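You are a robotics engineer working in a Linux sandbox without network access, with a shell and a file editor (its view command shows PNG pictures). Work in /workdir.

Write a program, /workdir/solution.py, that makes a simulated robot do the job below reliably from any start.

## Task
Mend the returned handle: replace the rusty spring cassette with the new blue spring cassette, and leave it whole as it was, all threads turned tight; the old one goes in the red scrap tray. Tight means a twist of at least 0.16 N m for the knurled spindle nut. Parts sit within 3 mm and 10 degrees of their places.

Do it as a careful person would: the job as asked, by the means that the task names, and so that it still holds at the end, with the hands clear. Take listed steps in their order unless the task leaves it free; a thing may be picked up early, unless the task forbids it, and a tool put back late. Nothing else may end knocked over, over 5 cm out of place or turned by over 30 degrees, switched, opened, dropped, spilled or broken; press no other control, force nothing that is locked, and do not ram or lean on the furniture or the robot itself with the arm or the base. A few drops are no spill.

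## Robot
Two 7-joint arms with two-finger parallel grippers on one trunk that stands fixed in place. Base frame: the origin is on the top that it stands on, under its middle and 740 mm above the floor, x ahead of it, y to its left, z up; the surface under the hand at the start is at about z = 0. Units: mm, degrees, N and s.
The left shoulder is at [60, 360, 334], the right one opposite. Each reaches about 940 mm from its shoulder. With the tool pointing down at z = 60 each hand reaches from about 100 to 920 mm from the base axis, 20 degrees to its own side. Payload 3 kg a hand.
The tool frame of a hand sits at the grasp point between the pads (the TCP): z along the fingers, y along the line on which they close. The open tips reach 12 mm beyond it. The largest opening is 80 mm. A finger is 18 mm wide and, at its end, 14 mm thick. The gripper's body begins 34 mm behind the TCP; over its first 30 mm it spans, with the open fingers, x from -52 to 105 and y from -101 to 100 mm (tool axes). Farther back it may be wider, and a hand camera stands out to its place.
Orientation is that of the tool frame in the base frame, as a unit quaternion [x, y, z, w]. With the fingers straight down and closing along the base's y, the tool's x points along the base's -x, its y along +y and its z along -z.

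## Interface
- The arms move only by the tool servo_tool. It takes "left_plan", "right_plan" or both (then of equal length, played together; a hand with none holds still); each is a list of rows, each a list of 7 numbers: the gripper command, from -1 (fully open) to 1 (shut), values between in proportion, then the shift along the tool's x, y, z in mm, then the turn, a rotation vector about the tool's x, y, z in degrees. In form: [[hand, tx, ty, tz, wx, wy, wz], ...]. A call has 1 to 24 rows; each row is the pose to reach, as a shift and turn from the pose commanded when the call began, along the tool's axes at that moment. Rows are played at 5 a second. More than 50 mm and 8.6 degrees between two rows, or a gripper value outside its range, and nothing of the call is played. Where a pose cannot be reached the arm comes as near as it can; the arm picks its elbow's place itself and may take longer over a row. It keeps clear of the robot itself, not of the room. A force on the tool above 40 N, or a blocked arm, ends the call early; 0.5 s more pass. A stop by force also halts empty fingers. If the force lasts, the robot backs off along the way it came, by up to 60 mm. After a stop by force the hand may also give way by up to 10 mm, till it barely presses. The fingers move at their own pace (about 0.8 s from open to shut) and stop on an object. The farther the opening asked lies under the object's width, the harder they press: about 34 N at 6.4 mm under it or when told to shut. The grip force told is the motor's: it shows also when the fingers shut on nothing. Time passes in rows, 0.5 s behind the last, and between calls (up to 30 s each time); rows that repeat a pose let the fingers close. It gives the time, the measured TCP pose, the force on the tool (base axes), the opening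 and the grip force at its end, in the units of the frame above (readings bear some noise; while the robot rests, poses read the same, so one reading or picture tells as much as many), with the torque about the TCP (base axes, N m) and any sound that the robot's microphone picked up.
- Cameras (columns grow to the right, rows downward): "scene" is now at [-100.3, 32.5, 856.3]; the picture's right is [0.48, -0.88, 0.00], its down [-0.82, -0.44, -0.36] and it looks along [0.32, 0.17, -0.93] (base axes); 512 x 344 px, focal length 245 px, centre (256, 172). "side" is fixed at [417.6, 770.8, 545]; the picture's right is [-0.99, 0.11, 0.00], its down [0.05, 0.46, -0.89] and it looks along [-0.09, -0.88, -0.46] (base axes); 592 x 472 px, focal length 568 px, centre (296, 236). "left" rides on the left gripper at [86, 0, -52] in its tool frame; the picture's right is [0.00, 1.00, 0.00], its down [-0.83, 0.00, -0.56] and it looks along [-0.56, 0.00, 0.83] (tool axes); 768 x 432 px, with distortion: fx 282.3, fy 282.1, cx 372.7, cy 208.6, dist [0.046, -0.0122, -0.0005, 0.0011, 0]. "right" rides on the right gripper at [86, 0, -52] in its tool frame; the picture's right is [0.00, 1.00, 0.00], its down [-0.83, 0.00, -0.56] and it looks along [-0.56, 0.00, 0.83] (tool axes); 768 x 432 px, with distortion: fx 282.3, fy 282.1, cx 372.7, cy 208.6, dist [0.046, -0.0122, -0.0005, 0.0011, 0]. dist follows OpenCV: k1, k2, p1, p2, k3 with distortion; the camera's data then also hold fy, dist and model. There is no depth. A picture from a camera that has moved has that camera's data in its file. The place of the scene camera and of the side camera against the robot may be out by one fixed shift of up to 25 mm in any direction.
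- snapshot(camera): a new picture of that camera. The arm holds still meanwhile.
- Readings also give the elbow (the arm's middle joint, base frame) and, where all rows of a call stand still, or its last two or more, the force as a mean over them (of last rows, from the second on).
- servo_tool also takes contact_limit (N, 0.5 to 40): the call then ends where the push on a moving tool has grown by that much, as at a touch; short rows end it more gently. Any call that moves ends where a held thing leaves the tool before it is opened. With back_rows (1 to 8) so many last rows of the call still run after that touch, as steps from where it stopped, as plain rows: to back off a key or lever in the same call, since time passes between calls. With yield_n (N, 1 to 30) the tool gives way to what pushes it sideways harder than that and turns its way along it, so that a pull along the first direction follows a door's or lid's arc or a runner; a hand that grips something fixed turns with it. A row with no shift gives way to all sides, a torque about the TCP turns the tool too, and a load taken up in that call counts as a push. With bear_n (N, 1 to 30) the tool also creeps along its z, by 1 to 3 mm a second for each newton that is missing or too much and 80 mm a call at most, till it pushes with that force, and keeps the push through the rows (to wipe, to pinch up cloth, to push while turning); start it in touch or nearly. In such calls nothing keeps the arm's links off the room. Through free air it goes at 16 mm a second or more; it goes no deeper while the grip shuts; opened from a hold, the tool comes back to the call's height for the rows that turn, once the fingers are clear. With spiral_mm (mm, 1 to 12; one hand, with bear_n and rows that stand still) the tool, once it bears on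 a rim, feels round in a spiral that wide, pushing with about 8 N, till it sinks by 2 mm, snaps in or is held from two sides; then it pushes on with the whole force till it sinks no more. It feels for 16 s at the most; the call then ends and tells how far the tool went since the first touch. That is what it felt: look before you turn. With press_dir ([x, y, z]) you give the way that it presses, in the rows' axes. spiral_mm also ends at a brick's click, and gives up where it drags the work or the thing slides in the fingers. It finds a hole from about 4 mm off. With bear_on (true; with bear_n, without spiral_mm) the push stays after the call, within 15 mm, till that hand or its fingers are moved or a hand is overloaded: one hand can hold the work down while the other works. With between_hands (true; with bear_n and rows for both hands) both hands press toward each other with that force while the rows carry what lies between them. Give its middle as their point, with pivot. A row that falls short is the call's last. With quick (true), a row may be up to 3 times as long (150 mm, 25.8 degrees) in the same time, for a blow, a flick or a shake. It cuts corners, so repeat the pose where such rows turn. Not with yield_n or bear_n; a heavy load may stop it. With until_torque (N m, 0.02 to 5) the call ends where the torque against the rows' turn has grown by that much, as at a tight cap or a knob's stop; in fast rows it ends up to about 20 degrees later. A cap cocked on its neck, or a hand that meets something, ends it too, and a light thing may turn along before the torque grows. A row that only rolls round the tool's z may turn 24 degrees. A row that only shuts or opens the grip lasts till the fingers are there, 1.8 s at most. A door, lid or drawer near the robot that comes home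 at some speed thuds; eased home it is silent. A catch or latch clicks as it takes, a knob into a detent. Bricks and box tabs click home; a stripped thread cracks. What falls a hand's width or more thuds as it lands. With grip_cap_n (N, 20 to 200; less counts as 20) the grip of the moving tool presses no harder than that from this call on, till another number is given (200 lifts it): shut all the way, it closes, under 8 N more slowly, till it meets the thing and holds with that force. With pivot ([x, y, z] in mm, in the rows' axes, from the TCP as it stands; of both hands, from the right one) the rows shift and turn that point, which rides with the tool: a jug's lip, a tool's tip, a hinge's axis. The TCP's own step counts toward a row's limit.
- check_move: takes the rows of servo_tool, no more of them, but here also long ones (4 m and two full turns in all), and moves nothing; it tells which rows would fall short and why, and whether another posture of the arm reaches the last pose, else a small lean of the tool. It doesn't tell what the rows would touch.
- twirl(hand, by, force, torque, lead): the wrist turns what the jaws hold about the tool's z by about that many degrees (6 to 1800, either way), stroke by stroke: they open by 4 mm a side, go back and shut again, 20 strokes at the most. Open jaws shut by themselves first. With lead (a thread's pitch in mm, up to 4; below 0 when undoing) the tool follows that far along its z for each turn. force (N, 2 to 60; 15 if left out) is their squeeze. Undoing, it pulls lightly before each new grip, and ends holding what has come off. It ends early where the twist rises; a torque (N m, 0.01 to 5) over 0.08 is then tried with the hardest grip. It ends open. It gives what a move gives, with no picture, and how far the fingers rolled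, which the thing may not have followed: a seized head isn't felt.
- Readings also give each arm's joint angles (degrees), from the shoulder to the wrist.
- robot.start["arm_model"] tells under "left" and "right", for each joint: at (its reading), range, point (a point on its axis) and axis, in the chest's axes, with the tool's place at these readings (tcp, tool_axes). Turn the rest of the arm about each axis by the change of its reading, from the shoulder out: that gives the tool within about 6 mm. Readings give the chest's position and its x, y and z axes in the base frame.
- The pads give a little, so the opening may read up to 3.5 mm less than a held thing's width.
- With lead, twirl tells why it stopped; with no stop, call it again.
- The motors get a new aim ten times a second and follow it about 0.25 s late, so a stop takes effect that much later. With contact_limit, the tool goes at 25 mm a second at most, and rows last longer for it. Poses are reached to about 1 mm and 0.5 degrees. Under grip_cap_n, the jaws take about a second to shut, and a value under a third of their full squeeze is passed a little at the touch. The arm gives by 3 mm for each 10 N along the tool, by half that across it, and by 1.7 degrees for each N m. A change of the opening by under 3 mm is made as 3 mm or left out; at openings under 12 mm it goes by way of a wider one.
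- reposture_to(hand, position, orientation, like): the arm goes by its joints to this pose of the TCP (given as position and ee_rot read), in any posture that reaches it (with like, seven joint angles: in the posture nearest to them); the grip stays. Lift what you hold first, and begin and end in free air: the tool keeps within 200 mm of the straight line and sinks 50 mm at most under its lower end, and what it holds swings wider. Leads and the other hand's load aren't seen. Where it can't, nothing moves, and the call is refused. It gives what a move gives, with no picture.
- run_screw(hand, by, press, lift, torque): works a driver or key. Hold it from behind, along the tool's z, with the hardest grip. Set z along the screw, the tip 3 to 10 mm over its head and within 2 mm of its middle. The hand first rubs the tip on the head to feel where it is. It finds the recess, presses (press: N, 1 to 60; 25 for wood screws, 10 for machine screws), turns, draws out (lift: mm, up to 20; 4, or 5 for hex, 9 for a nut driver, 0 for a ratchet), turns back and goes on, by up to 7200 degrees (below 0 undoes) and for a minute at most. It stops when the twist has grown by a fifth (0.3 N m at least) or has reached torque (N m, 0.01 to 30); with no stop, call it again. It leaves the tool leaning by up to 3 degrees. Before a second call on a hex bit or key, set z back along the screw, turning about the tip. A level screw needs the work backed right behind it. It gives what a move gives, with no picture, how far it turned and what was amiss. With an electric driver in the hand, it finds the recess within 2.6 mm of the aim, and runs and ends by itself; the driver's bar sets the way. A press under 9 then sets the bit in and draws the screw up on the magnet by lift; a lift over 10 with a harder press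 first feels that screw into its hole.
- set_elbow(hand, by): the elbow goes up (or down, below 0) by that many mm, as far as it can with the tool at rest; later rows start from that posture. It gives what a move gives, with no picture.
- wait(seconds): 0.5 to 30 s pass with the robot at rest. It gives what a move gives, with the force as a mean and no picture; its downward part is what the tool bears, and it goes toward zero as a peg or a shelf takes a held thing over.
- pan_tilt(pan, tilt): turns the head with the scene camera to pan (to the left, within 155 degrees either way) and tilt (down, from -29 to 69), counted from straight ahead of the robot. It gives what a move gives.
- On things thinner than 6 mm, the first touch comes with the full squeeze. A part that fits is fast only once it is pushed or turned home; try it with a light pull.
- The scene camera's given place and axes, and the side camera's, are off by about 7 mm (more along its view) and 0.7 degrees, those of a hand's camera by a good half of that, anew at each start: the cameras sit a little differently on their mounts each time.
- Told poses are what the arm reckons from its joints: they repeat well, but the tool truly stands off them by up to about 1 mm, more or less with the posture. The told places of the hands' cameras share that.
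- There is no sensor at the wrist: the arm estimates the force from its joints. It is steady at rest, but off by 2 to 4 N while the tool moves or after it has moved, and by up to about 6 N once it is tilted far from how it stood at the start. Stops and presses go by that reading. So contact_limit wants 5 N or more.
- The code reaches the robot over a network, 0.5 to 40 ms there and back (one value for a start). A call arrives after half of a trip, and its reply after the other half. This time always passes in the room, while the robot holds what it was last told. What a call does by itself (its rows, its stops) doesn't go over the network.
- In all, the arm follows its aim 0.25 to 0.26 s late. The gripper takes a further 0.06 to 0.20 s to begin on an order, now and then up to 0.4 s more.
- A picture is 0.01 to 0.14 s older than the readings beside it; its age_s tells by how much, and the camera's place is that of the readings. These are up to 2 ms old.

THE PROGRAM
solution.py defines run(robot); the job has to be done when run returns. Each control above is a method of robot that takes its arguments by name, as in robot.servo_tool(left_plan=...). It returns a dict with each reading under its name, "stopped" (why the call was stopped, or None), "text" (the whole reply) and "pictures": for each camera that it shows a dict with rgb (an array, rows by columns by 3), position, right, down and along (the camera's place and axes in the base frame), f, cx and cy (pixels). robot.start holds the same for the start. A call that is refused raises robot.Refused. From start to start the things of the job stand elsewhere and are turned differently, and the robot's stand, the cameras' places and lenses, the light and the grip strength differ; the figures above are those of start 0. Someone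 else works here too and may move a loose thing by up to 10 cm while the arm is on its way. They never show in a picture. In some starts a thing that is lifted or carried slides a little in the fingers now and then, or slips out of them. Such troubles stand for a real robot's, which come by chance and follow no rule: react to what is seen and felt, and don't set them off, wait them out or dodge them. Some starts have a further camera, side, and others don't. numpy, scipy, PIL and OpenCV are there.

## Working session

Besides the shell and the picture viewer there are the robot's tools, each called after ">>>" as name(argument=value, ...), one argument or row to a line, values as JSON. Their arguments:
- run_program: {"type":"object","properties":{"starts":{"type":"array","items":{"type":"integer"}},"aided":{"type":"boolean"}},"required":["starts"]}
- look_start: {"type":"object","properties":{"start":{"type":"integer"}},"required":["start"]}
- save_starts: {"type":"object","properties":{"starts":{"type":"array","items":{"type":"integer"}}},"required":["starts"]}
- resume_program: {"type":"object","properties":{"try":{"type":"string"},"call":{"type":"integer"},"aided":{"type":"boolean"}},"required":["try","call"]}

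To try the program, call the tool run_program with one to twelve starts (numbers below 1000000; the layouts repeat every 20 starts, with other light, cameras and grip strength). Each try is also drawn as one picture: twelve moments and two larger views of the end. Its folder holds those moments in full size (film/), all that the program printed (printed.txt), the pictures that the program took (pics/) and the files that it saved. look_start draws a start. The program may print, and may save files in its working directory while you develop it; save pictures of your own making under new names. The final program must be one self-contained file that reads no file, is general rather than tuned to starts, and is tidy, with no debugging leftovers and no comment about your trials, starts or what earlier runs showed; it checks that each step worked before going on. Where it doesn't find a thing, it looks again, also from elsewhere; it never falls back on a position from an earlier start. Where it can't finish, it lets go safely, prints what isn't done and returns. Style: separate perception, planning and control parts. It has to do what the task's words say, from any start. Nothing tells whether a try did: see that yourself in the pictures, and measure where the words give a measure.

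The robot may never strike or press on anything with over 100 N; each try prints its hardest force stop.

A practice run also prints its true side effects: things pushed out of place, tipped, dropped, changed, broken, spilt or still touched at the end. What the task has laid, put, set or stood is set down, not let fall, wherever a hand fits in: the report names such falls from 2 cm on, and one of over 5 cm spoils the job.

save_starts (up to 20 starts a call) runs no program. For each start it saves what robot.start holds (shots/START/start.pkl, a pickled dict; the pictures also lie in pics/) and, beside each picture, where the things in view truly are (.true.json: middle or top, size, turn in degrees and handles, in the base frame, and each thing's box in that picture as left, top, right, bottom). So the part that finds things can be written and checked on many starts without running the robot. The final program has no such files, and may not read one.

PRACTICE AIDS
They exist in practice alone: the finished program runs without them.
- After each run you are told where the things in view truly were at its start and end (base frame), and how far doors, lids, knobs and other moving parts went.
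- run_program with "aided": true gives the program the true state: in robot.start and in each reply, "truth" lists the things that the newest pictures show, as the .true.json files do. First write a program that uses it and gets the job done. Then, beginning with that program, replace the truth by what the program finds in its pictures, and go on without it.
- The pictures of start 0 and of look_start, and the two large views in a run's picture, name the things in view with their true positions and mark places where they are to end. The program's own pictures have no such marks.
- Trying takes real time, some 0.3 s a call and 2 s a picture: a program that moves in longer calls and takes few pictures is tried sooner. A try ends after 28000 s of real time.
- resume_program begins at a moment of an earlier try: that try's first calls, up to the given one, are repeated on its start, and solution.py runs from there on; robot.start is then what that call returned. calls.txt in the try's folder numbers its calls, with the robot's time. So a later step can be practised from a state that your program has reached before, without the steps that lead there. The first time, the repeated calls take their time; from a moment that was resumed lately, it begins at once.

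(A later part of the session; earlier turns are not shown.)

```bash
cd /workdir && sed -n 82,400p src/c_planning.py
```

```text
        """Postures for the tool poses, near the given ones, and how far they keep from the joints' ends."""
        joints, middle = np.array(joints, float), (self.low[6] + self.high[6]) / 2
        for _ in range(25):
            poses, points, axes = self.forward(joints)
            twist = Rotation.from_matrix(tools[:, :3, :3] @ np.swapaxes(poses[:, :3, :3], 1, 2)).as_rotvec()
            error = np.c_[(tools - poses)[:, :3, 3] / 300, twist]
            if np.abs(error).max() < 1e-4:
                break
            rates = np.concatenate([np.cross(axes, poses[:, None, :3, 3] - points) / 300, axes], axis=2)
            change = (rates @ np.linalg.solve(np.swapaxes(rates, 1, 2) @ rates + 1e-3 * np.eye(6),
                                              error[..., None]))[..., 0]
            joints += np.degrees(change * np.minimum(1, 0.4 / (np.abs(change).max(1, keepdims=True) + 1e-9)))
            joints[:, :6] = joints[:, :6].clip(self.low[:6], self.high[:6])
        joints[:, 6] = middle + wrap(joints[:, 6] - middle)
        slack = np.minimum(joints - self.low, self.high - joints).min(1)
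        return joints, np.where(np.abs(error).max(1) < 2e-3, slack, -1.0)

    def roll_to_middle(self, joints):
        """The turn about the tool's z that brings the last joint to the middle of its range."""
        return ((self.low[6] + self.high[6]) / 2 - joints[6]) * np.sign(self.axes[6] @ self.tool[:3, 2])

    def drawn_in(self, joints):
        """The posture with the hand high and near the shoulder, facing the same way."""
        return np.r_[joints[0] + joints[2], DRAWN_IN[1:6], joints[6]].clip(self.low + 5, self.high - 5)

    def parked(self, spot):
        """The posture with the hand out to the side, and the slim side of the shoulder toward a spot close by."""
        way = spot[:2] - self.shoulder[:2]
        facing = np.clip(bearing(way) * self.axes[0, 2], -40, 100) if np.linalg.norm(way) < 280 else 40
        return np.array([facing, -10, -50 - facing, 115, 0, 65, 0])

    def balls(self, joints):
        """The tool's poses, and the centres and radii of balls that cover the forearm and the upper arm."""
        poses, points, axes = self.forward(joints)
        shoulder, elbow, wrist = points[:, 1], points[:, 3], points[:, 5]
        forearm = axes[:, 4] * np.sign(((wrist - elbow) * axes[:, 4]).sum(1, keepdims=True))
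        balls = [(wrist - back * forearm, radius) for back, radius in ((0, 55), (240, 60), (310, 60))]
        balls += [(wrist - back * forearm + s * out * axes[:, 5], radius) for s in (-1, 1)
                  for back, out, radius in ((0, 78, 52), (60, 85, 42), (120, 70, 42), (180, 30, 55))]
        balls += [(elbow + s * 55 * axes[:, 3], 60) for s in (-1, 1)]
        balls += [(shoulder + share * (points[:, 2] - shoulder), 62) for share in (0.35, 0.7)]
        balls += [(shoulder + s * 72 * axes[:, 1], 60) for s in (-1, 1)]
        return poses, np.stack([centre for centre, _ in balls], 1), np.array([radius for _, radius in balls], float)

    def forearm(self, joints):
        """The centres and radii of the balls that cover the forearm."""
        _, centres, radii = self.balls(joints)
        return centres[:, :FOREARM_BALLS], radii[:FOREARM_BALLS]


def box(pose, x0, x1, y0, y1, z0, z1):
    middle = shift((x0 + x1) / 2, (y0 + y1) / 2, (z0 + z1) / 2)
    return inverse(pose @ middle), np.array([x1 - x0, y1 - y0, z1 - z0]) / 2, 0.0


def drum(pose, radius, z0, z1):
    return inverse(pose @ shift(0, 0, (z0 + z1) / 2)), np.array([radius, (z1 - z0) / 2]), 0.0


def ball(centre, radius):
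    return shift(*-centre), np.zeros(3), radius


def top(solid):
    into, half, rounding = solid
    return inverse(into)[2, 3] + half[-1] + rounding


def gaps(solids, centres, radii):
    """For each set of balls (n, k, 3): its least distance from the solids."""
    least = np.full(len(centres), np.inf)
    for into, half, rounding in solids:
        local = np.abs(centres @ into[:3, :3].T + into[:3, 3])
        if len(half) == 2:
            local = np.stack([np.hypot(local[..., 0], local[..., 1]), local[..., 2]], axis=-1)
        beyond = local - half
        distance = np.linalg.norm(np.maximum(beyond, 0), axis=-1) + np.minimum(beyond.max(-1), 0)
        least = np.minimum(least, (distance - rounding - radii).min(-1))
    return least


class Room:
    """What is known of the bench: the fixed things, and where the loose parts lie."""

    def __init__(self, chains):
        self.chains = chains
        self.handle = self.tray = self.leaflet = None
        self.parts = {}
        self.fallen = set()             # parts that lie askew or on other things
        self.upside_down = set()        # these have the poses that they seem to have
        self.make_way(np.zeros(3))

    def make_way(self, spot):
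        """Choose for each arm how it waits while the other works at the spot."""
        self.parking = {side: chain.parked(spot) for side, chain in self.chains.items()}

    def trunk(self):
        """The robot's mast and the feet of its arms."""
        here = np.eye(4)
        solids = [drum(here, 48, 0, 85), box(here, -170, 78, -28, 28, 84, 108),
                  box(shift(-15, 0, 100) @ turn(0, -10, 0), -18, 18, -16, 16, 0, 800)]
        for chain in self.chains.values():
            foot = shift(*chain.shoulder[:2], 0)
            solids += [box(foot, -155, 0, -95, 95, 0, 100), drum(foot, 103, 0, 141), drum(foot, 64, 141, 390)]
        return solids

    def furniture(self):
        """The holder with the handle, the leaflet and the tray, and zones to keep out of for all else."""
        if self.handle is None:
            return [box(np.eye(4), 130, 1000, -700, 700, 0, 275)]
        solids = [box(self.handle, *size) for size in (
            (-56, 56, -151, 151, 0, HOLDER_FOOT), (-36, 36, -124, 124, 0, PLATE_TOP - 1), (-80, 0, -13, 13, 0, 40),
            (-4, 4, -4, 4, 0, STUD_TOP))]
        solids += [box(self.handle, -50, 50, y - half, y + half, 0, height)
                   for y in CLAMP_PLACES for half, height in ((14, PLATE_TOP - 1), (10, CLAMP_TOP))]
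        solids += [box(self.handle, *size) for size in (
            (225, 800, -900, -380, 0, 140), (225, 800, 285, 900, 0, 140), (385, 800, -900, 900, 0, 900))]
        if self.leaflet is None:
            solids.append(box(self.handle @ shift(70, 0, 0) @ LEAFLET_SLOPE, 0, 300, -330, 330, 0, 310))
        else:
            solids += [box(self.leaflet @ LEAFLET_SLOPE, -6, 10, -215, 215, 0, 312),
                       box(self.leaflet, 40, 200, -215, 215, 0, 70)]
        if self.tray is not None:
            solids += [box(self.tray, *size, 0, 27) for size in (
                (-57, -50, -77, 77), (50, 57, -77, 77), (-57, 57, -77, -70), (-57, 57, 70, 77))]
        return solids

    def loose(self, without):
        return [drum(pose, part.reach, 0, part.height) for part, pose in self.parts.items() if part not in without]

    def parked_arm(self, working):
        chain = self.chains[OTHER[working]]
        _, centres, radii = chain.balls(self.parking[OTHER[working]])
        return ([ball(centre, radius + ELBOW_ROOM) for centre, radius in zip(centres[0], radii)]
                + [drum(shift(*chain.shoulder[:2], 0), 60 + ELBOW_ROOM, 140, 390)])

    def stacked(self):
        return [part for part, pose in self.parts.items() if self.handle is not None and apart(pose, self.handle) < 6]

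    def over_handle(self, pose):
        return self.handle is not None and bool((np.abs((inverse(self.handle) @ pose)[:2, 3]) < (60, 130)).all())

    def in_tray(self, part):
        return part in self.parts and self.floor(part.middle(self.parts[part])[None])[0] == TRAY_FLOOR

    def set_handle(self, handle):
        """Take a better pose for the handle, and with it for the parts on its spindle."""
        self.parts.update({part: handle @ inverse(self.handle) @ self.parts[part] for part in self.stacked()})
        self.handle = handle

    def floor(self, places):
        """The height of the bench, the tray, the holder, the handle's plate or a clamp at each of the places (n, 3)."""
        heights = np.zeros(len(places))
        clamps = [(self.handle @ shift(0, y, 0), (47, 10), CLAMP_TOP) for y in CLAMP_PLACES]
        for pose, half, height in [(self.tray, (50, 70), TRAY_FLOOR), (self.handle, (55, 150), HOLDER_FOOT),
                                   (self.handle, (33, 120), PLATE_TOP), *clamps]:
            heights[(np.abs(carry(inverse(pose), places)[:, :2]) < half).all(1)] = height
        return heights

    def floor_for(self, part):
        """The same with the other parts on it. The cup is hollow and goes over them."""
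        def floor(places):
            heights = self.floor(places)
            for other, pose in self.parts.items() if part is not CUP else ():
                on_it = np.linalg.norm(places[:, :2] - pose[:2, 3], axis=1) < other.radius
                heights = np.maximum(heights, on_it * (pose[2, 3] + other.height))
            return heights

        return floor

    def supported(self, part, places):
        """Which of the places (n, 3) are on the floor there, and not inside something that stands on the bench."""
        return (self.floor(places) == places[:, 2]) & ((places[:, 2] > 0) | self.open_bench(places, 2, [part]))

    def resting_places(self, part, spot, span):
        """The places round the spot where a fallen part may rest, and those on top of the stud."""
        step = min(part.radius / 4, 5)
        places = grid(span, span, step) + spot
        places[:, 2] = self.floor_for(part)(places)
        on_stud = grid(16, 16, step) + raised(self.handle, STUD_TOP)[:3, 3]
        return np.vstack([places[(places[:, 2] > 0) | self.open_bench(places, 2)],
                          on_stud[np.abs(on_stud - spot)[:, :2].max(1) <= span]])

    def open_bench(self, places, gap, without=()):
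        """Which of the places (n, 3) have that much free bench round them."""
        solids = self.trunk() + self.furniture() + self.loose(without) + [box(self.tray, -57, 57, -77, 77, 0, 27)]
        return gaps(solids, places[:, None] * [1, 1, 0] + [0, 0, 6], gap) > 0


@dataclass
class Goal:
    """The poses in which a part may end, and what each costs."""
    places: np.ndarray
    costs: np.ndarray
    kind: str = "bench"

    @classmethod
    def among(cls, kind, spots, costs, yaws):
        places = np.array([spot @ turn(0, 0, yaw) for spot in spots for yaw in yaws])
        return cls(places, np.repeat(np.array(costs, float), len(yaws)), kind)


@dataclass
class Leg:
    """One carry of a part: by which arm, with which grip (the tool's pose in the part's frame), and where to.

    In a tight place the wide open jaws come down aside of the part and sweep it to their middle.
    """
    side: str
    grip: np.ndarray
    aside: float
    opening: float
    goal: Goal
    cost: float

    def tool(self, pose):
        return pose @ self.grip @ shift(0, self.aside, 0)


class Planner:
    """Chooses arm, grip, places and ways that keep clear of the room."""

    def __init__(self, room):
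        self.room = room
        self.shunned = {side: [] for side in room.chains}       # postures in which an arm was blocked
        self.shunned_places = []

    def shun(self, side, posture):
        self.shunned[side].append(posture)
        self.shunned_places.append(self.room.chains[side].forward(posture)[0][0, :3, 3] * [1, 1, 0])

    def clearance(self, side, joints, opening, solids, load=None):
        """For each posture the gap between the arm, with its load (balls in the tool frame), and the solids."""
        chain = self.room.chains[side]
        hand = hand_balls(opening) if load is None else np.vstack([hand_balls(opening), load])
        return np.minimum(gaps(solids, carry(chain.forward(joints)[0], hand[:, :3]), hand[:, 3]),
                          gaps(solids, *chain.forearm(joints)))

    def stances(self, side, tools, opening, part=None, back=HOVER, margin=CLOSEST):
        """For each tool pose: what it costs to work there (inf if the arm can't), and the posture to look from."""
        room, chain = self.room, self.room.chains[side]
        solids = room.trunk() + room.parked_arm(side) + room.furniture() + room.loose([part])
        (fingers, body), hovers = np.split(hand_balls(opening), [FINGER_BALLS]), tools @ shift(0, 0, -back)
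        if part is not None and opening > part.opening:
            widths = np.linspace(2 * part.radius, opening, 4)
            fingers = np.vstack([hand_balls(width)[:FINGER_BALLS] for width in widths])
        gap = np.min([gaps(solids, carry(tools @ shift(0, 0, -back * share), body[:, :3]), body[:, 3])
                      for share in (0, 0.33, 0.67, 1)], axis=0)
        gap = np.minimum(gap, (carry(tools, body[:, :3])[..., 2] - body[:, 3]).min(1))
        finger_balls = carry(tools, fingers[:, :3])
        tips = (finger_balls[..., 2] - fingers[:, 3]).min()
        beside = [solid for solid in solids if top(solid) > tips + 2 - margin]
        gap = np.minimum(gap, gaps(beside, finger_balls, fingers[:, 3]))
        costs, postures = np.full(len(tools), np.inf), np.zeros((len(tools), 7))
        free = np.flatnonzero(gap > margin)
        for swivel in (0, -45, 45) if len(free) else ():
            low, low_slack = chain.solve(tools[free], chain.usual_postures(tools[free], swivel))
            high, high_slack = chain.solve(hovers[free], low)
            slack = np.where(np.abs(high - low).max(1) < 40, np.minimum(low_slack, high_slack), -1)
            least = np.minimum.reduce([gap[free]] + [gaps(solids, *chain.forearm(joints)) for joints in (low, high)])
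            cost = (np.maximum(0, 18 - slack) / 5) ** 2 + (np.maximum(0, 16 - least) / 5) ** 2 + abs(swivel) / 60
            cost += 5 * sum(np.abs(high - posture).max(1) < 20 for posture in self.shunned[side])
            cost[(slack < 5 + margin) | (least < margin)] = np.inf
            better = cost < costs[free]
            costs[free[better]], postures[free[better]] = cost[better], high[better]
        return costs, postures

    def sights(self, side, spot, distance, lean, start, taken=()):
        """Postures from which the camera looks at the spot from that far off.

        The handiest come first, and those with the camera near one of the places already taken last.
        """
        back = shift(*-(CAMERA_PLACE + distance * CAMERA_AXIS))
        yaws = EVERY_WAY if distance < 300 else np.array([0, -15, 15, -30, 30])
        tools = np.array([tool_pose(spot, yaw, lean) @ back for yaw in yaws])
        costs, postures = self.stances(side, tools, WIDEST, back=0)
        if distance < 300:
            lines = carry(tools, CAMERA_PLACE + np.outer(np.arange(0, distance - 20, 10), CAMERA_AXIS))
            costs += np.clip(10 - gaps(self.room.trunk() + self.room.furniture(), lines, 0), 0, 20) / 6
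        costs += np.abs(postures - start).max(1) / 200 if distance < 300 else np.abs(yaws) / 10
        cameras = carry(tools, CAMERA_PLACE[None])[:, 0]
        sameness = sum(np.maximum(0, 3 - np.linalg.norm(cameras - place, axis=1) / 50) for place in taken)
        return [postures[i] for i in np.argsort(costs + sameness) if costs[i] < 6]

    def onlooker(self, spot, side):
        """The arm that gets a close look at the spot from more sides; the given one unless it is much worse."""
        ways = {name: len(self.sights(name, spot, 200, 5, DRAWN_IN)) for name in OTHER}
        return side if ways[side] >= min(5, ways[OTHER[side]]) else OTHER[side]

    def calibration_postures(self, side, start):
        """Postures for close views of the handle from as many sides as the arm can."""
        spot = (self.room.handle @ shift(0, 30, PLATE_TOP))[:3, 3]
        slanted = sorted(self.sights(side, spot, 185, 0, start), key=lambda joints: joints[6])
        chosen = [slanted[i] for i in sorted(set(np.linspace(0, len(slanted) - 1, 4).astype(int))) if slanted]
        if chosen and abs(chosen[0][6] - start[6]) > abs(chosen[-1][6] - start[6]):
            chosen.reverse()
        return self.sights(side, spot, 200, STRAIGHT_DOWN - 4, start)[:1] + chosen

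    def spindle(self, part):
        yaws = [part.lug_way] if part.keyed else EVERY_WAY
        return Goal.among("spindle", [raised(self.room.handle, part.seat)], [0], yaws)

    def plate(self, part):
        """The nut's or the cam's waiting place on the handle's plate."""
        spot = self.room.handle @ shift(0, {NUT: 54, CAM: -58}[part], PLATE_TOP)
        return Goal.among("plate", [spot], [0], [part.lug_way] if part.keyed else EVERY_WAY)

    def tray(self, _part):
        offsets = grid(14, 28, 14)
        spots = [self.room.tray @ shift(x, y, TRAY_FLOOR) for x, y, _ in offsets]
        return Goal.among("tray", spots, np.linalg.norm(offsets, axis=1) / 20, EVERY_WAY[::2])

    def bench(self, part):
        """Free places on the bench, the roomy ones near the handle first."""
        room = self.room
        spots = grid(160, 400, 40) + [260, 0, 0]
        spots = spots[room.open_bench(spots, part.reach + 20, [part])]
        cramped = sum(~room.open_bench(spots, gap, [part]) for gap in (60, 75, 90))
        crowded = sum(np.linalg.norm(spots - pose[:3, 3], axis=1) < 170 for other, pose in room.parts.items()
```

```bash
cd /workdir && sed -n 1,340p src/d_control.py
```

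```text
# ======================================================================================
# Control
# ======================================================================================

GRIP_FORCE = 40.0
TIGHT = 0.25                                    # N m; the job asks for 0.16, and the arm's reading is rough
SEATED = 5.0                                    # a part that has slid in the fingers seems that far above its seat
CARRY_HEIGHT = STUD_TOP + 7                     # for a part that has slid as far as it can
STILL = np.eye(4)
SURVEY_SPOTS = ((290, -60, 0), (290, 170, 0), (290, -270, 0), (150, -130, 0), (150, 130, 0))
SWEEP_SPOTS = [(130, y, 0) for y in (-170, 0, 170)] + [(340, y, 0) for y in (-500, -300, -100, 100, 300, 500)]


@dataclass
class Load:
    """A part in the hand, and the tool's pose in the part's frame."""
    part: Part
    grip: np.ndarray

    @property
    def balls(self):
        balls = part_balls(self.part)
        return np.c_[carry(inverse(self.grip), balls[:, :3]), balls[:, 3]]


class Arm:
    """One arm with its gripper and camera. Its aim is the pose last commanded, its pose the one last read."""

    def __init__(self, robot, side):
        self.robot, self.side = robot, side
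        self.mount_error, self.calibrated = np.zeros(6), False
        self.jaw_command, self.load, self.heard = -1.0, None, ""
        self.read(robot.start)
        self.aim = self.pose

    def read(self, reply):
        def reading(name):
            return np.array(reply[f"{self.side}_{name}"], float)

        self.pose = shift(*reading("position"))
        self.pose[:3, :3] = Rotation.from_quat(reading("ee_rot")).as_matrix()
        self.joints, self.opening = reading("joint angles"), float(reading("opening"))
        self.heard += "".join(line for line in reply["text"].splitlines() if line.startswith("heard"))

    def call(self, control, **arguments):
        """Use one of the robot's controls, and notice at once when the load is lost."""
        try:
            reply = getattr(self.robot, control)(**arguments)
        except self.robot.Refused as refusal:
            raise Blocked(f"{control} was refused: {refusal}") from None
        self.read(reply)
        if self.load and not self.holds(self.load.part, self.load.grip):
            self.load, self.aim = None, self.pose
            raise Mishap("it has slipped out of the fingers")
        return reply

    def look(self):
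        return View(self.robot.snapshot(camera=self.side)["pictures"][self.side], self.mount_error)

    def play(self, steps, **options):
        """Play poses that are given from the aim, one row each. False if the call was stopped."""
        plan = np.array([[self.jaw_command, *step[:3, 3], *rotation_vector(step)] for step in steps])
        stopped = self.call("servo_tool", **{f"{self.side}_plan": plan.tolist()}, **options)["stopped"]
        self.aim = self.pose if stopped or "bear_n" in options else self.aim @ steps[-1]
        return not stopped

    def move(self, target, step=25.0, **options):
        """Go straight to the target, so many mm a row. False if the call was stopped."""
        while True:
            rest = inverse(self.aim) @ target
            way, spin = rest[:3, 3], rotation_vector(rest)
            count = int(max(np.linalg.norm(way) / step, np.linalg.norm(spin) / 8)) + 1
            shares = np.arange(1, min(count, 24) + 1) / count
            if not self.play([shift(*way * share) @ turn(*spin * share) for share in shares], **options):
                return False
            if count <= 24:
                return True

    def is_at(self, target, within=2.0):
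        miss = inverse(target) @ self.pose
        return np.linalg.norm(miss[:3, 3]) < within and np.linalg.norm(rotation_vector(miss)) < 2

    def reach(self, target, **options):
        """Go straight to the target through free air, and see to it that the tool is there."""
        for within in (1.3, 2.0, 2.0):
            unhindered = self.move(target, **options)
            if self.is_at(target, within if unhindered else 2.0):
                return
            if not unhindered:
                raise Blocked("the hand was stopped on its way")
            self.aim = self.pose
        raise Blocked("the hand fell short of its place")

    def swing(self, pose, posture):
        """Go by the joints to the pose, in about that posture."""
        stopped = self.call("reposture_to", hand=self.side, position=pose[:3, 3].tolist(), like=posture.tolist(),
                            orientation=Rotation.from_matrix(pose[:3, :3]).as_quat().tolist())["stopped"]
        self.aim = pose if self.is_at(pose) else self.pose
        if stopped:
            raise Mishap(f"the arm was {stopped}")

    def open(self, opening):
        self.jaw_command, self.load = 1 - 2 * min(opening, WIDEST) / WIDEST, None
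        self.play([STILL])

    def shut(self):
        self.jaw_command = 1.0
        self.play([STILL] * 3, grip_cap_n=GRIP_FORCE)

    def holds(self, part, grip=STILL):
        """Whether the jaws are as far apart as the part keeps them, across its width or its faces."""
        least, most = (part.height,) * 2 if abs(grip[2, 1]) > 0.7 else (2 * part.radius, part.radius + part.reach)
        return least - 4.5 < self.opening < most + 2.5

    def twirl(self, by, force):
        """Turn what is between the jaws along its thread. Returns how far, and whether it stopped early."""
        self.load = None
        reply = self.call("twirl", hand=self.side, by=by, force=force, lead=float(np.sign(by)) * THREAD_PITCH)
        self.aim = self.pose
        return abs(reply["fingers rolled"]), bool(reply["stopped"])


class Job:
    """The steps of the repair. One arm works at a time, while the other is parked."""

    def __init__(self, robot):
        chest = shift(*robot.start["chest position"])
        chest[:3, :3] = np.transpose(robot.start["chest axes"])
        self.arms = {side: Arm(robot, side) for side in OTHER}
        self.room = Room({side: Chain(robot.start["arm_model"][side], chest) for side in OTHER})
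        self.planner = Planner(self.room)
        self.arm = self.arms["right"]
        self.fitter = self.stance = None
        self.survey_spots = list(SURVEY_SPOTS)
        self.surveying, self.first_views = True, []

    def steps(self):
        """The job in its order: what each step is, and what does it."""
        plan = self.planner
        return [("find the handle, the tray and the new cassette", self.survey),
                ("take off the dust cup", lambda: self.bring(CUP, plan.bench)),
                ("take off the nut", lambda: self.bring(NUT, plan.plate)),
                ("take off the stop cam", lambda: self.bring(CAM, plan.plate)),
                ("put the rusty cassette in the scrap tray", self.scrap),
                ("fit the blue cassette", lambda: self.bring(NEW, plan.spindle)),
                ("fit the stop cam", lambda: self.bring(CAM, plan.spindle)),
                ("fit the nut and turn it tight", lambda: self.bring(NUT, plan.spindle)),
                ("press on the dust cup", lambda: self.bring(CUP, plan.spindle))]

    # ---- getting about ----

    def follow(self, postures, end=None):
        """Go through the postures, by the joints or else with the tool along the same way; end is the last pose."""
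        arm, chain, hops = self.arm, self.room.chains[self.arm.side], []
        for start, goal in zip([arm.joints] + postures, postures):
            hops += list(np.linspace(start, goal, int(np.abs(goal - start)[:6].max() / 45) + 2)[1:])
        poses = chain.forward(np.array(hops))[0]
        if end is not None:
            poses[-1] = end
        for pose, posture in zip(poses, hops):
            try:
                arm.swing(pose, posture)
            except Blocked:
                for stop in [*chain.forward(np.linspace(arm.joints, posture, 5)[1:-1])[0], pose]:
                    arm.reach(stop)

    def travel(self, posture, pose=None):
        arm = self.arm
        self.stance = arm.side, posture
        way = self.planner.route(arm.side, arm.joints, posture, arm.opening, arm.load and arm.load.balls)
        if way is None:
            raise Blocked("there is no free way for the arm")
        self.follow(way, pose)

    def use(self, side):
        """Make ready to work with one arm: the other is parked, and this one's camera is calibrated."""
        self.park(self.arms[OTHER[side]])
        self.arm = self.arms[side]
        if not self.arm.calibrated:
            self.calibrate()

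    def park(self, arm):
        self.arm, parking = arm, self.room.parking[arm.side]
        if np.abs(arm.joints - parking).max() > 20:
            self.travel(parking)

    def centre_wrist(self):
        """Roll the hand till its last joint has room to turn either way."""
        arm = self.arm
        arm.reach(arm.aim @ turn(0, 0, self.room.chains[arm.side].roll_to_middle(arm.joints)))

    def back_off(self):
        """Take the open hand away from whatever it is next to."""
        arm = self.arm
        if arm.pose[2, 3] < 70 + PLATE_TOP * self.room.over_handle(arm.pose):
            arm.reach(arm.aim @ shift(0, 0, -HOVER))

    def views_from(self, postures):
        """The picture from each of the postures that the arm gets to."""
        for posture in postures:
            with contextlib.suppress(Blocked):
                self.travel(posture)
                view = self.arm.look()
                if self.surveying:
                    self.first_views.append((self.arm.side, posture, view))
                yield view

    def views_of(self, spot, *sights):
        """Pictures of the spot, one for each distance and lean, or as near to them as the arm can get."""
        def postures(distance, lean):
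            for farther, steeper in itertools.product((0, 45, 90), (0, 12, -12)):
                found = self.planner.sights(arm.side, spot, distance + farther, lean + steeper, arm.joints, taken)
                yield from found[:2]

        arm, taken = self.arm, []
        for sight in sights:
            for view in itertools.islice(self.views_from(itertools.islice(postures(*sight), 2)), 1):
                taken.append(view.place)
                yield view

    def revisit(self):
        """Pairs of pictures: those that were taken first, and new ones from the same places."""
        pairs = []
        for side, posture, before in self.first_views:
            self.use(side)
            self.arm.open(WIDEST)
            before.correct(self.arm.mount_error)
            pairs += [(before, after) for after in self.views_from([posture])]
        return pairs

    def overviews(self):
        """Pictures of the bench from above, each from another place."""
        for _ in SURVEY_SPOTS:
            self.survey_spots.append(self.survey_spots.pop(0))
            yield from self.views_of(self.survey_spots[-1], (430, STRAIGHT_DOWN))

    # ---- finding things ----

    def survey(self):
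        """Find the handle, the tray, the leaflet and the new cassette, and choose the arm for the spindle."""
        room = self.room
        for side in ("left", "right"):
            self.arm = self.arms[side]
            self.follow([room.chains[side].drawn_in(self.arm.joints)] + [room.parking[side]] * (side == "left"))
        views, handle = [], None
        for view in self.overviews():
            views.append(view)
            handle = find_handle(view) if handle is None else handle
            room.tray = find_tray(view) if room.tray is None else room.tray
            if handle is not None and room.tray is not None:
                break
        else:
            raise Trouble("the handle or the scrap tray is not to be seen")
        slanted = list(self.views_of(handle[:3, 3] + [230, 0, 0], (500, 10)))
        room.handle, room.leaflet = handle, find_leaflet(views[-1:] + slanted, handle)
        room.parts = {part: raised(handle, part.seat) @ turn(0, 0, part.lug_way) for part in (OLD, CAM, NUT, CUP)}
        self.fitter = self.planner.fitter()
        self.use(self.fitter)
        self.surveying = False
        tries = [find_part(view, NEW, shift(250, 0, 0), 520, lambda places: room.supported(NEW, places))
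                 for view in views]
        room.parts[NEW], share = max(tries, key=by_score)
        if share < SEEN:
            self.search(NEW, room.parts[NEW][:3, 3])

    def calibrate(self):
        """Learn how the camera sits on the hand, and where exactly the handle is."""
        arm, room = self.arm, self.room
        arm.calibrated, views = True, list(self.views_from(self.planner.calibration_postures(arm.side, arm.joints)))
        mount_error, handle, share = calibrate(views, room.handle) if len(views) >= 3 else (None, None, 0)
        if share > 0.4:
            arm.mount_error = mount_error
            if arm.side == self.fitter:
                room.set_handle(handle)
        elif arm.side == self.fitter:
            raise Trouble("the handle is not seen well enough to work on it")

    def sweep(self, spot):
        """Close pictures of the whole bench, one at a time, those near the spot first."""
        for place in sorted(np.array(SWEEP_SPOTS), key=lambda place: np.linalg.norm(place - spot)):
            self.use(self.planner.onlooker(place, self.arm.side))
            yield from self.views_of(place, (280, STRAIGHT_DOWN))

    def sightings(self, part, spot, views):
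        """A close look at each thing that may be the part, first in the given views, then all over the bench.

        The nut and the cam are small and easily mistaken, so for them only what has changed counts.
        """
        room, tried = self.room, []
        pairs = self.revisit() if part in (NUT, CAM) else []
        close = [after for _, after in pairs if np.linalg.norm(after.place - room.handle[:3, 3]) < 350]
        for views in filter(None, itertools.chain([close, views], zip(self.sweep(spot)))):
            places = room.resting_places(part, views[0].aim, 230)
            found = find_fallen(views, part, places[~unchanged(pairs, places + [0, 0, 10])], room.floor_for(part))
            for middle in [part.middle(pose) for pose, score in found[:4] if score > 0.7 * part.plain]:
                if all(np.linalg.norm(middle - other) > 12 for other in tried):
                    tried.append(middle)
                    sighting = self.inspect(part, middle)
                    if sighting.sureness and not unchanged(pairs, part.middle(sighting.pose)[None])[0]:
                        yield sighting

    def search(self, part, spot):
        """Find a part that was last known to be near the spot, however it lies now."""
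        room, best = self.room, Sighting()
        room.parts.pop(part, None)
        room.fallen.discard(part)
        views = list(self.views_of(spot, (280, STRAIGHT_DOWN), (280, 10)))
        on_spindle = [find_on_spindle(view, part, room.handle) for view in views]
        if len(views) > 1 and min(share for _, share in on_spindle) > SEEN:
            room.parts[part] = on_spindle[-1][0]
            return
        for sighting in self.sightings(part, spot, views):
            best = max(best, sighting, key=lambda sighting: sighting.sureness)
            if best.sureness >= 1:
                break
        if best.sureness < 0.45:
            raise Trouble(f"the {part.name} is not to be seen")
        room.parts[part] = best.pose
        if not best.flat:
            room.fallen.add(part)
        if best.upside_down:
            room.upside_down.add(part)
        if best.sureness < 0.7:
            raise OutOfReach(f"the {part.name} is not seen well enough to be taken")

    def inspect(self, part, middle):
        """Take a close look at what may be the part."""
        self.use(self.planner.onlooker(middle, self.arm.side))
        views = list(self.views_of(middle, (200, STRAIGHT_DOWN), (200, 5), (200, 5)))
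        sighting = sight_part(views, part, middle, self.room) if len(views) > 1 else Sighting()
        if sighting.sureness > 0 and apart(sighting.pose, self.room.handle) > 6:
            sighting.upside_down = upside_down(views, part, sighting.pose)
        return sighting

    def locate(self, part, view):
        """Find a part in a close view. Returns by how many mm and degrees it lay off.

        A fainter outline will do where the part is expected than anywhere else.
```

```bash
cd /workdir && sed -n 340,680p src/d_control.py
```

```text
        A fainter outline will do where the part is expected than anywhere else.
        """
        room, expected, flipped = self.room, self.room.parts[part], False
        if part in room.stacked():
            pose, share = find_on_spindle(view, part, room.handle)
        else:
            pose, share = find_part(view, part, expected, 12)
            if share < SEEN:
                pose, share = find_part(view, part, expected, 120, lambda places: room.supported(part, places))
            flipped = part not in room.upside_down and upside_down([view], part, pose)
        if share < SEEN - 0.1 * (apart(pose, expected) < 5):
            raise Mishap("it is not seen where it should be")
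        room.parts[part] = pose
        if flipped:
            room.upside_down.add(part)
        turned = 180 if flipped else abs(wrap(heading(pose) - heading(expected))) * part.keyed
        return np.linalg.norm((pose - expected)[:3, 3]), turned

    def locate_tray(self, view):
        """Find the tray anew in a close view, or else from above."""
        for view in itertools.chain([view], self.overviews()):
            tray = find_tray(view, self.room.tray)
            if tray is not None:
                self.room.tray = tray
                return
        raise Trouble("the scrap tray is not to be seen")

    # ---- moving parts ----

    def bring(self, part, goal_of):
        """Carry a part to its goal, by way of the bench where one grip or one arm won't do."""
        upset = False
        for _ in range(14):
            try:
                if upset:
                    self.recover(part)
                upset, goal = False, goal_of(part)
                leg = self.approach(part, goal)
                self.take(part, leg)
                self.put(self.turn_over() if part in self.room.upside_down else leg.goal)
                if leg.goal is goal:
                    return
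            except Mishap as mishap:
                print(f"The {part.name}: {mishap}. Trying again.")
                upset = True
                if isinstance(mishap, Blocked):
                    self.planner.shun(*self.stance)
        raise Trouble(f"too many mishaps with the {part.name}")

    def scrap(self):
        """Put the rusty cassette in the tray. If it has slipped in where no hand fits, it may stay so."""
        try:
            self.bring(OLD, self.planner.tray)
        except OutOfReach:
            if not self.room.in_tray(OLD):
                raise

    def approach(self, part, goal):
        """Bring a hand over the part, wherever it has got to. Returns the plan for the carry."""
        leg = None
        for look in range(6):
            if leg is None:
                self.room.make_way(self.room.parts[part][:3, 3])
                leg = self.planner.next_leg(part, goal, self.fitter)
            if leg is None:
                self.clear_way(part, goal)
            self.use(leg.side)
            tool = leg.tool(self.room.parts[part])
            costs, postures = self.planner.stances(leg.side, tool[None], leg.opening, part)
            if np.isinf(costs[0]):
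                leg = None
                continue
            hover, self.stance = tool @ shift(0, 0, -HOVER), (leg.side, postures[0])
            if np.abs(postures[0] - self.arm.joints).max() < 15 and apart(hover, self.arm.pose) < 60:
                self.arm.reach(hover)
            else:
                self.travel(postures[0], hover)
            distance, angle = (0, 0) if part in self.room.fallen else self.locate(part, self.arm.look())
            if distance < 2 and angle < 3 + look:
                return leg
            if distance > 12 or angle > 15:
                leg = None
        raise Mishap("it does not stay in its place")

    def clear_way(self, part, goal):
        """Move aside what keeps the hands from the part, or draw the part out. Then it has to be found anew."""
        other = self.planner.hindrance(part, goal, self.fitter)
        if other is not None:
            self.bring(other, self.planner.bench)
            raise Mishap(f"the {other.name} was in the way")
        raking = self.planner.raking(part)
        if raking is None:
            raise OutOfReach(f"no arm can carry the {part.name} to its place")
        self.rake(part, *raking)
        raise Mishap("it had to be drawn out of a tight place")

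    def rake(self, part, side, tool, posture, way):
        """Press the shut finger tips on the part, and draw it along the way."""
        self.use(side)
        arm, into_tool = self.arm, tool[:3, :3].T
        arm.shut()
        self.travel(posture, tool @ shift(0, 0, -HOVER))
        arm.reach(raised(tool, 7) @ shift(0, 0, -TIPS))
        arm.reach(raised(tool, 7))
        arm.move(raised(tool, -4), step=1.5, contact_limit=6)
        steps = [shift(*into_tool @ way * share) for share in np.linspace(0, 1, 20)]
        arm.play([STILL] * 4 + steps, bear_n=8, press_dir=(-into_tool[:, 2]).tolist())
        self.room.parts[part] = shift(*way) @ self.room.parts[part]
        arm.reach(arm.aim @ shift(0, 0, -HOVER))

    def take(self, part, leg):
        """Grip the part under the hand, free it from the spindle if it is there, and lift it."""
        arm, room = self.arm, self.room
        pose, stacked = room.parts[part], part in room.stacked()
        tool = leg.tool(pose)
        arm.open(leg.opening)
        self.close_on(part, tool, leg.grip)
        if stacked and part is NUT:
            pose = self.unscrew(pose)
        grip = inverse(pose) @ arm.pose
        arm.load = Load(part, grip @ shift(0, part.middle(inverse(grip))[1], 0))
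        del room.parts[part]
        room.fallen.discard(part)
        if stacked and part is CUP:
            arm.move(raised(arm.aim, 16), step=1.5)
        self.lift()
        if stacked and part is NUT:
            self.centre_wrist()

    def close_on(self, part, tool, grip):
        """Bring the open jaws round the part and shut them."""
        arm = self.arm
        arm.reach(tool @ shift(0, 0, -40))
        arm.reach(tool, step=5, contact_limit=10)
        arm.shut()
        if not arm.holds(part, grip):
            raise Mishap("the jaws did not close on it")

    def lift(self):
        """Raise the hand till what it holds is clear of the stud, or well off the bench."""
        arm, balls = self.arm, self.arm.load.balls
        underside = (carry(arm.pose, balls[:, :3])[:, 2] - balls[:, 3]).min()
        if underside > PLATE_TOP - 5:
            arm.reach(raised(arm.aim, max(0, CARRY_HEIGHT + arm.load.part.play - underside)), step=6)
        elif underside < 30:
            arm.reach(arm.aim @ shift(0, 0, -35 - arm.load.part.play))

    def turn_over(self):
        """Pass the load, which is upside down, to the other hand. Returns where that can set it down."""
        giver, taker = self.arm, self.arms[OTHER[self.arm.side]]
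        part = giver.load.part
        grip, stances = self.planner.meeting(giver.side, part, giver.load.grip)
        try:
            for self.arm in (giver, taker):
                tool, posture = stances[self.arm.side]
                self.travel(posture, tool @ shift(0, 0, -HOVER))
            giver.reach(stances[giver.side][0])
            taker.open(part.opening)
            self.close_on(part, giver.pose @ inverse(giver.load.grip) @ part.flip @ grip, grip)
            giver.open(part.opening)
            taker.load = Load(part, grip)
            self.room.upside_down.remove(part)
        finally:
            holder, free = (taker, giver) if taker.load else (giver, taker)
            free.open(part.opening)
            free.reach(free.aim @ shift(0, 0, -HOVER))
            self.park(free)
            self.arm = holder
        return self.planner.rest(part, grip)

    def hover_over(self, goal):
        """Carry the load to above the handiest place in the goal. Returns that place."""
        arm, part, grip = self.arm, self.arm.load.part, self.arm.load.grip
        _, place, posture = self.planner.best_place(arm.side, part, grip, goal, arm.joints)
        if place is None:
            raise Mishap("with this grip the arm does not reach its place")
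        above = raised(place @ grip, part.play + min(36, CARRY_HEIGHT - place[2, 3]))
        self.travel(self.room.chains[arm.side].solve(above[None], posture[None])[0][0], above)
        return place

    def put(self, goal):
        """Carry the load to the goal, put it there, and see that it is there."""
        arm, room, part = self.arm, self.room, self.arm.load.part
        place = self.hover_over(goal)
        if goal.kind == "tray":
            self.locate_tray(arm.look())
            place = self.hover_over(self.planner.tray(part))
        fit = {NUT: self.screw_on, CUP: self.press_on}.get(part, self.slip_on)
        (fit if goal.kind == "spindle" else self.set_down)(place @ arm.load.grip)
        room.parts[part] = place
        arm.open(part.opening)
        arm.reach(arm.aim @ shift(0, 0, -HOVER))
        if goal.kind == "rest":
            return self.recover(part)
        view = arm.look()
        if goal.kind == "tray":
            self.locate_tray(view)
        distance, angle = self.locate(part, view)
        if goal.kind == "spindle" and (distance > 3 or angle > 8) or goal.kind == "tray" and not room.in_tray(part):
            raise Mishap("it does not lie as it should")

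    def set_down(self, tool):
        """Lower the load till it touches, which is early if it has slid in the fingers."""
        arm = self.arm
        for _ in range(3):
            arm.move(raised(tool, -2.5), step=3, contact_limit=6)
            if arm.pose[2, 3] < tool[2, 3] + 2:
                return
        if arm.pose[2, 3] > tool[2, 3] + arm.load.part.play + 1:
            raise Blocked("something is in the way")

    def recover(self, part):
        """Get to where the part lies at a known place and the hand is empty."""
        arm, room = self.arm, self.room
        if arm.load:
            self.lift()
            return self.put(self.planner.rest(part, arm.load.grip))
        last = room.parts.pop(part, arm.pose)
        room.upside_down.discard(part)
        arm.open(max(arm.opening, part.opening))
        self.back_off()
        self.use(arm.side)
        spot = last[:3, 3] * [1, 1, 0] + [0, 0, PLATE_TOP * room.over_handle(last) + 10]
        self.search(part, spot)

    def withdraw(self):
        """Leave nothing in the hand, and the hand clear of the work."""
        arm = self.arm
            if arm.load:
                self.recover(arm.load.part)
        with contextlib.suppress(Trouble):
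            if arm.load:
                arm.move(raised(arm.aim, -arm.aim[2, 3]), step=3, contact_limit=6)
        with contextlib.suppress(Trouble):
            arm.open(max(arm.opening, arm.load.part.opening if arm.load else 0))
            self.back_off()
            self.travel(self.room.parking[arm.side])

    # ---- work on the spindle ----

    def unscrew(self, pose):
        """Undo the gripped nut till it is free. Returns its pose then."""
        arm = self.arm
        height, middles = arm.pose[2, 3] - pose[2, 3], []
        for _ in range(6):
            arm.twirl(-800, GRIP_FORCE)
            middles.append(arm.pose[:2, 3])
            if arm.holds(NUT):
                arm.shut()
                if len(middles) > 2:
                    self.room.set_handle(frame((*np.mean(middles, axis=0), 0), heading(self.room.handle)))
                return raised(self.room.handle, arm.pose[2, 3] - height)
        raise Mishap("it does not come off its thread")

    def slip_on(self, tool):
        """Lower a keyed part over the stud and the square, feeling for the way where it catches."""
        def seated():
            return arm.pose[2, 3] < tool[2, 3] + SEATED

        arm = self.arm
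        wiggle = [turn(0, 0, 5 * np.sin(phase)) for phase in np.linspace(0, 2 * np.pi, 17)[1:]]
        for attempt in range(4):
            if attempt > 1:
                arm.play(wiggle, bear_n=6, yield_n=3)
            arm.move(raised(arm.aim, tool[2, 3] - 2 - arm.aim[2, 3]), step=2, contact_limit=7)
            if not seated():
                arm.play([STILL] * 2, bear_n=8, spiral_mm=3 + attempt)
            if seated():
                arm.play([STILL] * 3, bear_n=8)
                return
        raise Mishap("it does not go down on the spindle")

    def screw_on(self, tool):
        """Set the nut on the stud, run it down its thread and turn it tight."""
        arm, whole = self.arm, 360 * THREAD_TURNS
        start = raised(tool, THREAD_TURNS * THREAD_PITCH)
        arm.move(raised(start, -2), step=1.5, contact_limit=6)
        arm.play([STILL] * 2, bear_n=6, spiral_mm=4)
        self.room.parts[NUT] = raised(self.room.handle, NUT.rests[1])
        rolled = 0.0
        for _ in range(7):
            angle, stopped = arm.twirl(720, 15)
            rolled += angle
            if arm.opening < NUT.radius:
                raise Mishap("it has not caught on its thread")
            if rolled > whole + (-200 if stopped else 200):
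                return self.tighten(tool)
            arm.reach(tool_pose((*tool[:2, 3], arm.pose[2, 3]), heading(arm.pose) + 180))
        raise Mishap("it does not run down its thread")

    def tighten(self, tool):
        """Turn the nut with the hardest grip till the twist has been reached in two strokes running."""
        arm, reached = self.arm, 0
        roll = self.room.chains[arm.side].roll_to_middle(arm.joints)
        start = tool_pose(tool[:3, 3], heading(arm.pose) + 180) @ turn(0, 0, np.clip(roll - 30, -170, 170))
        for _ in range(10):
            arm.open(NUT.opening - 10)
            arm.reach(start)
            arm.shut()
            if not arm.holds(NUT):
                break
            free = arm.play([turn(0, 0, angle) for angle in range(8, 49, 8)], until_torque=TIGHT)
            reached = 0 if free else reached + 1
            if reached == 2:
                arm.play([turn(0, 0, angle) for angle in (8, 16, 24)])
                return
        raise Mishap("it does not turn tight")

    def press_on(self, tool):
        """Press the cup down till it is heard to snap home."""
        arm = self.arm
        arm.heard = ""
        arm.move(raised(tool, -1), step=2, contact_limit=8)
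        if arm.pose[2, 3] > tool[2, 3] + SEATED:
            arm.play([STILL] * 2, bear_n=8, spiral_mm=5)
        arm.play([STILL] * 10, bear_n=30)
        if "snap" not in arm.heard:
            arm.move(raised(arm.aim, -15), step=1)
        if "snap" not in arm.heard:
            raise Mishap("it does not snap home")


def run(robot):
    """Do the steps in their order. Whatever stops them, the hand lets go safely and goes clear."""
    job = Job(robot)
    steps = job.steps()
    try:
        while steps:
            steps[0][1]()
            print("Done:", steps.pop(0)[0])
    except Exception as trouble:
        print(f"Stopped: {trouble}. Not done: {'; '.join(name for name, _ in steps)}.")
    job.withdraw()
```

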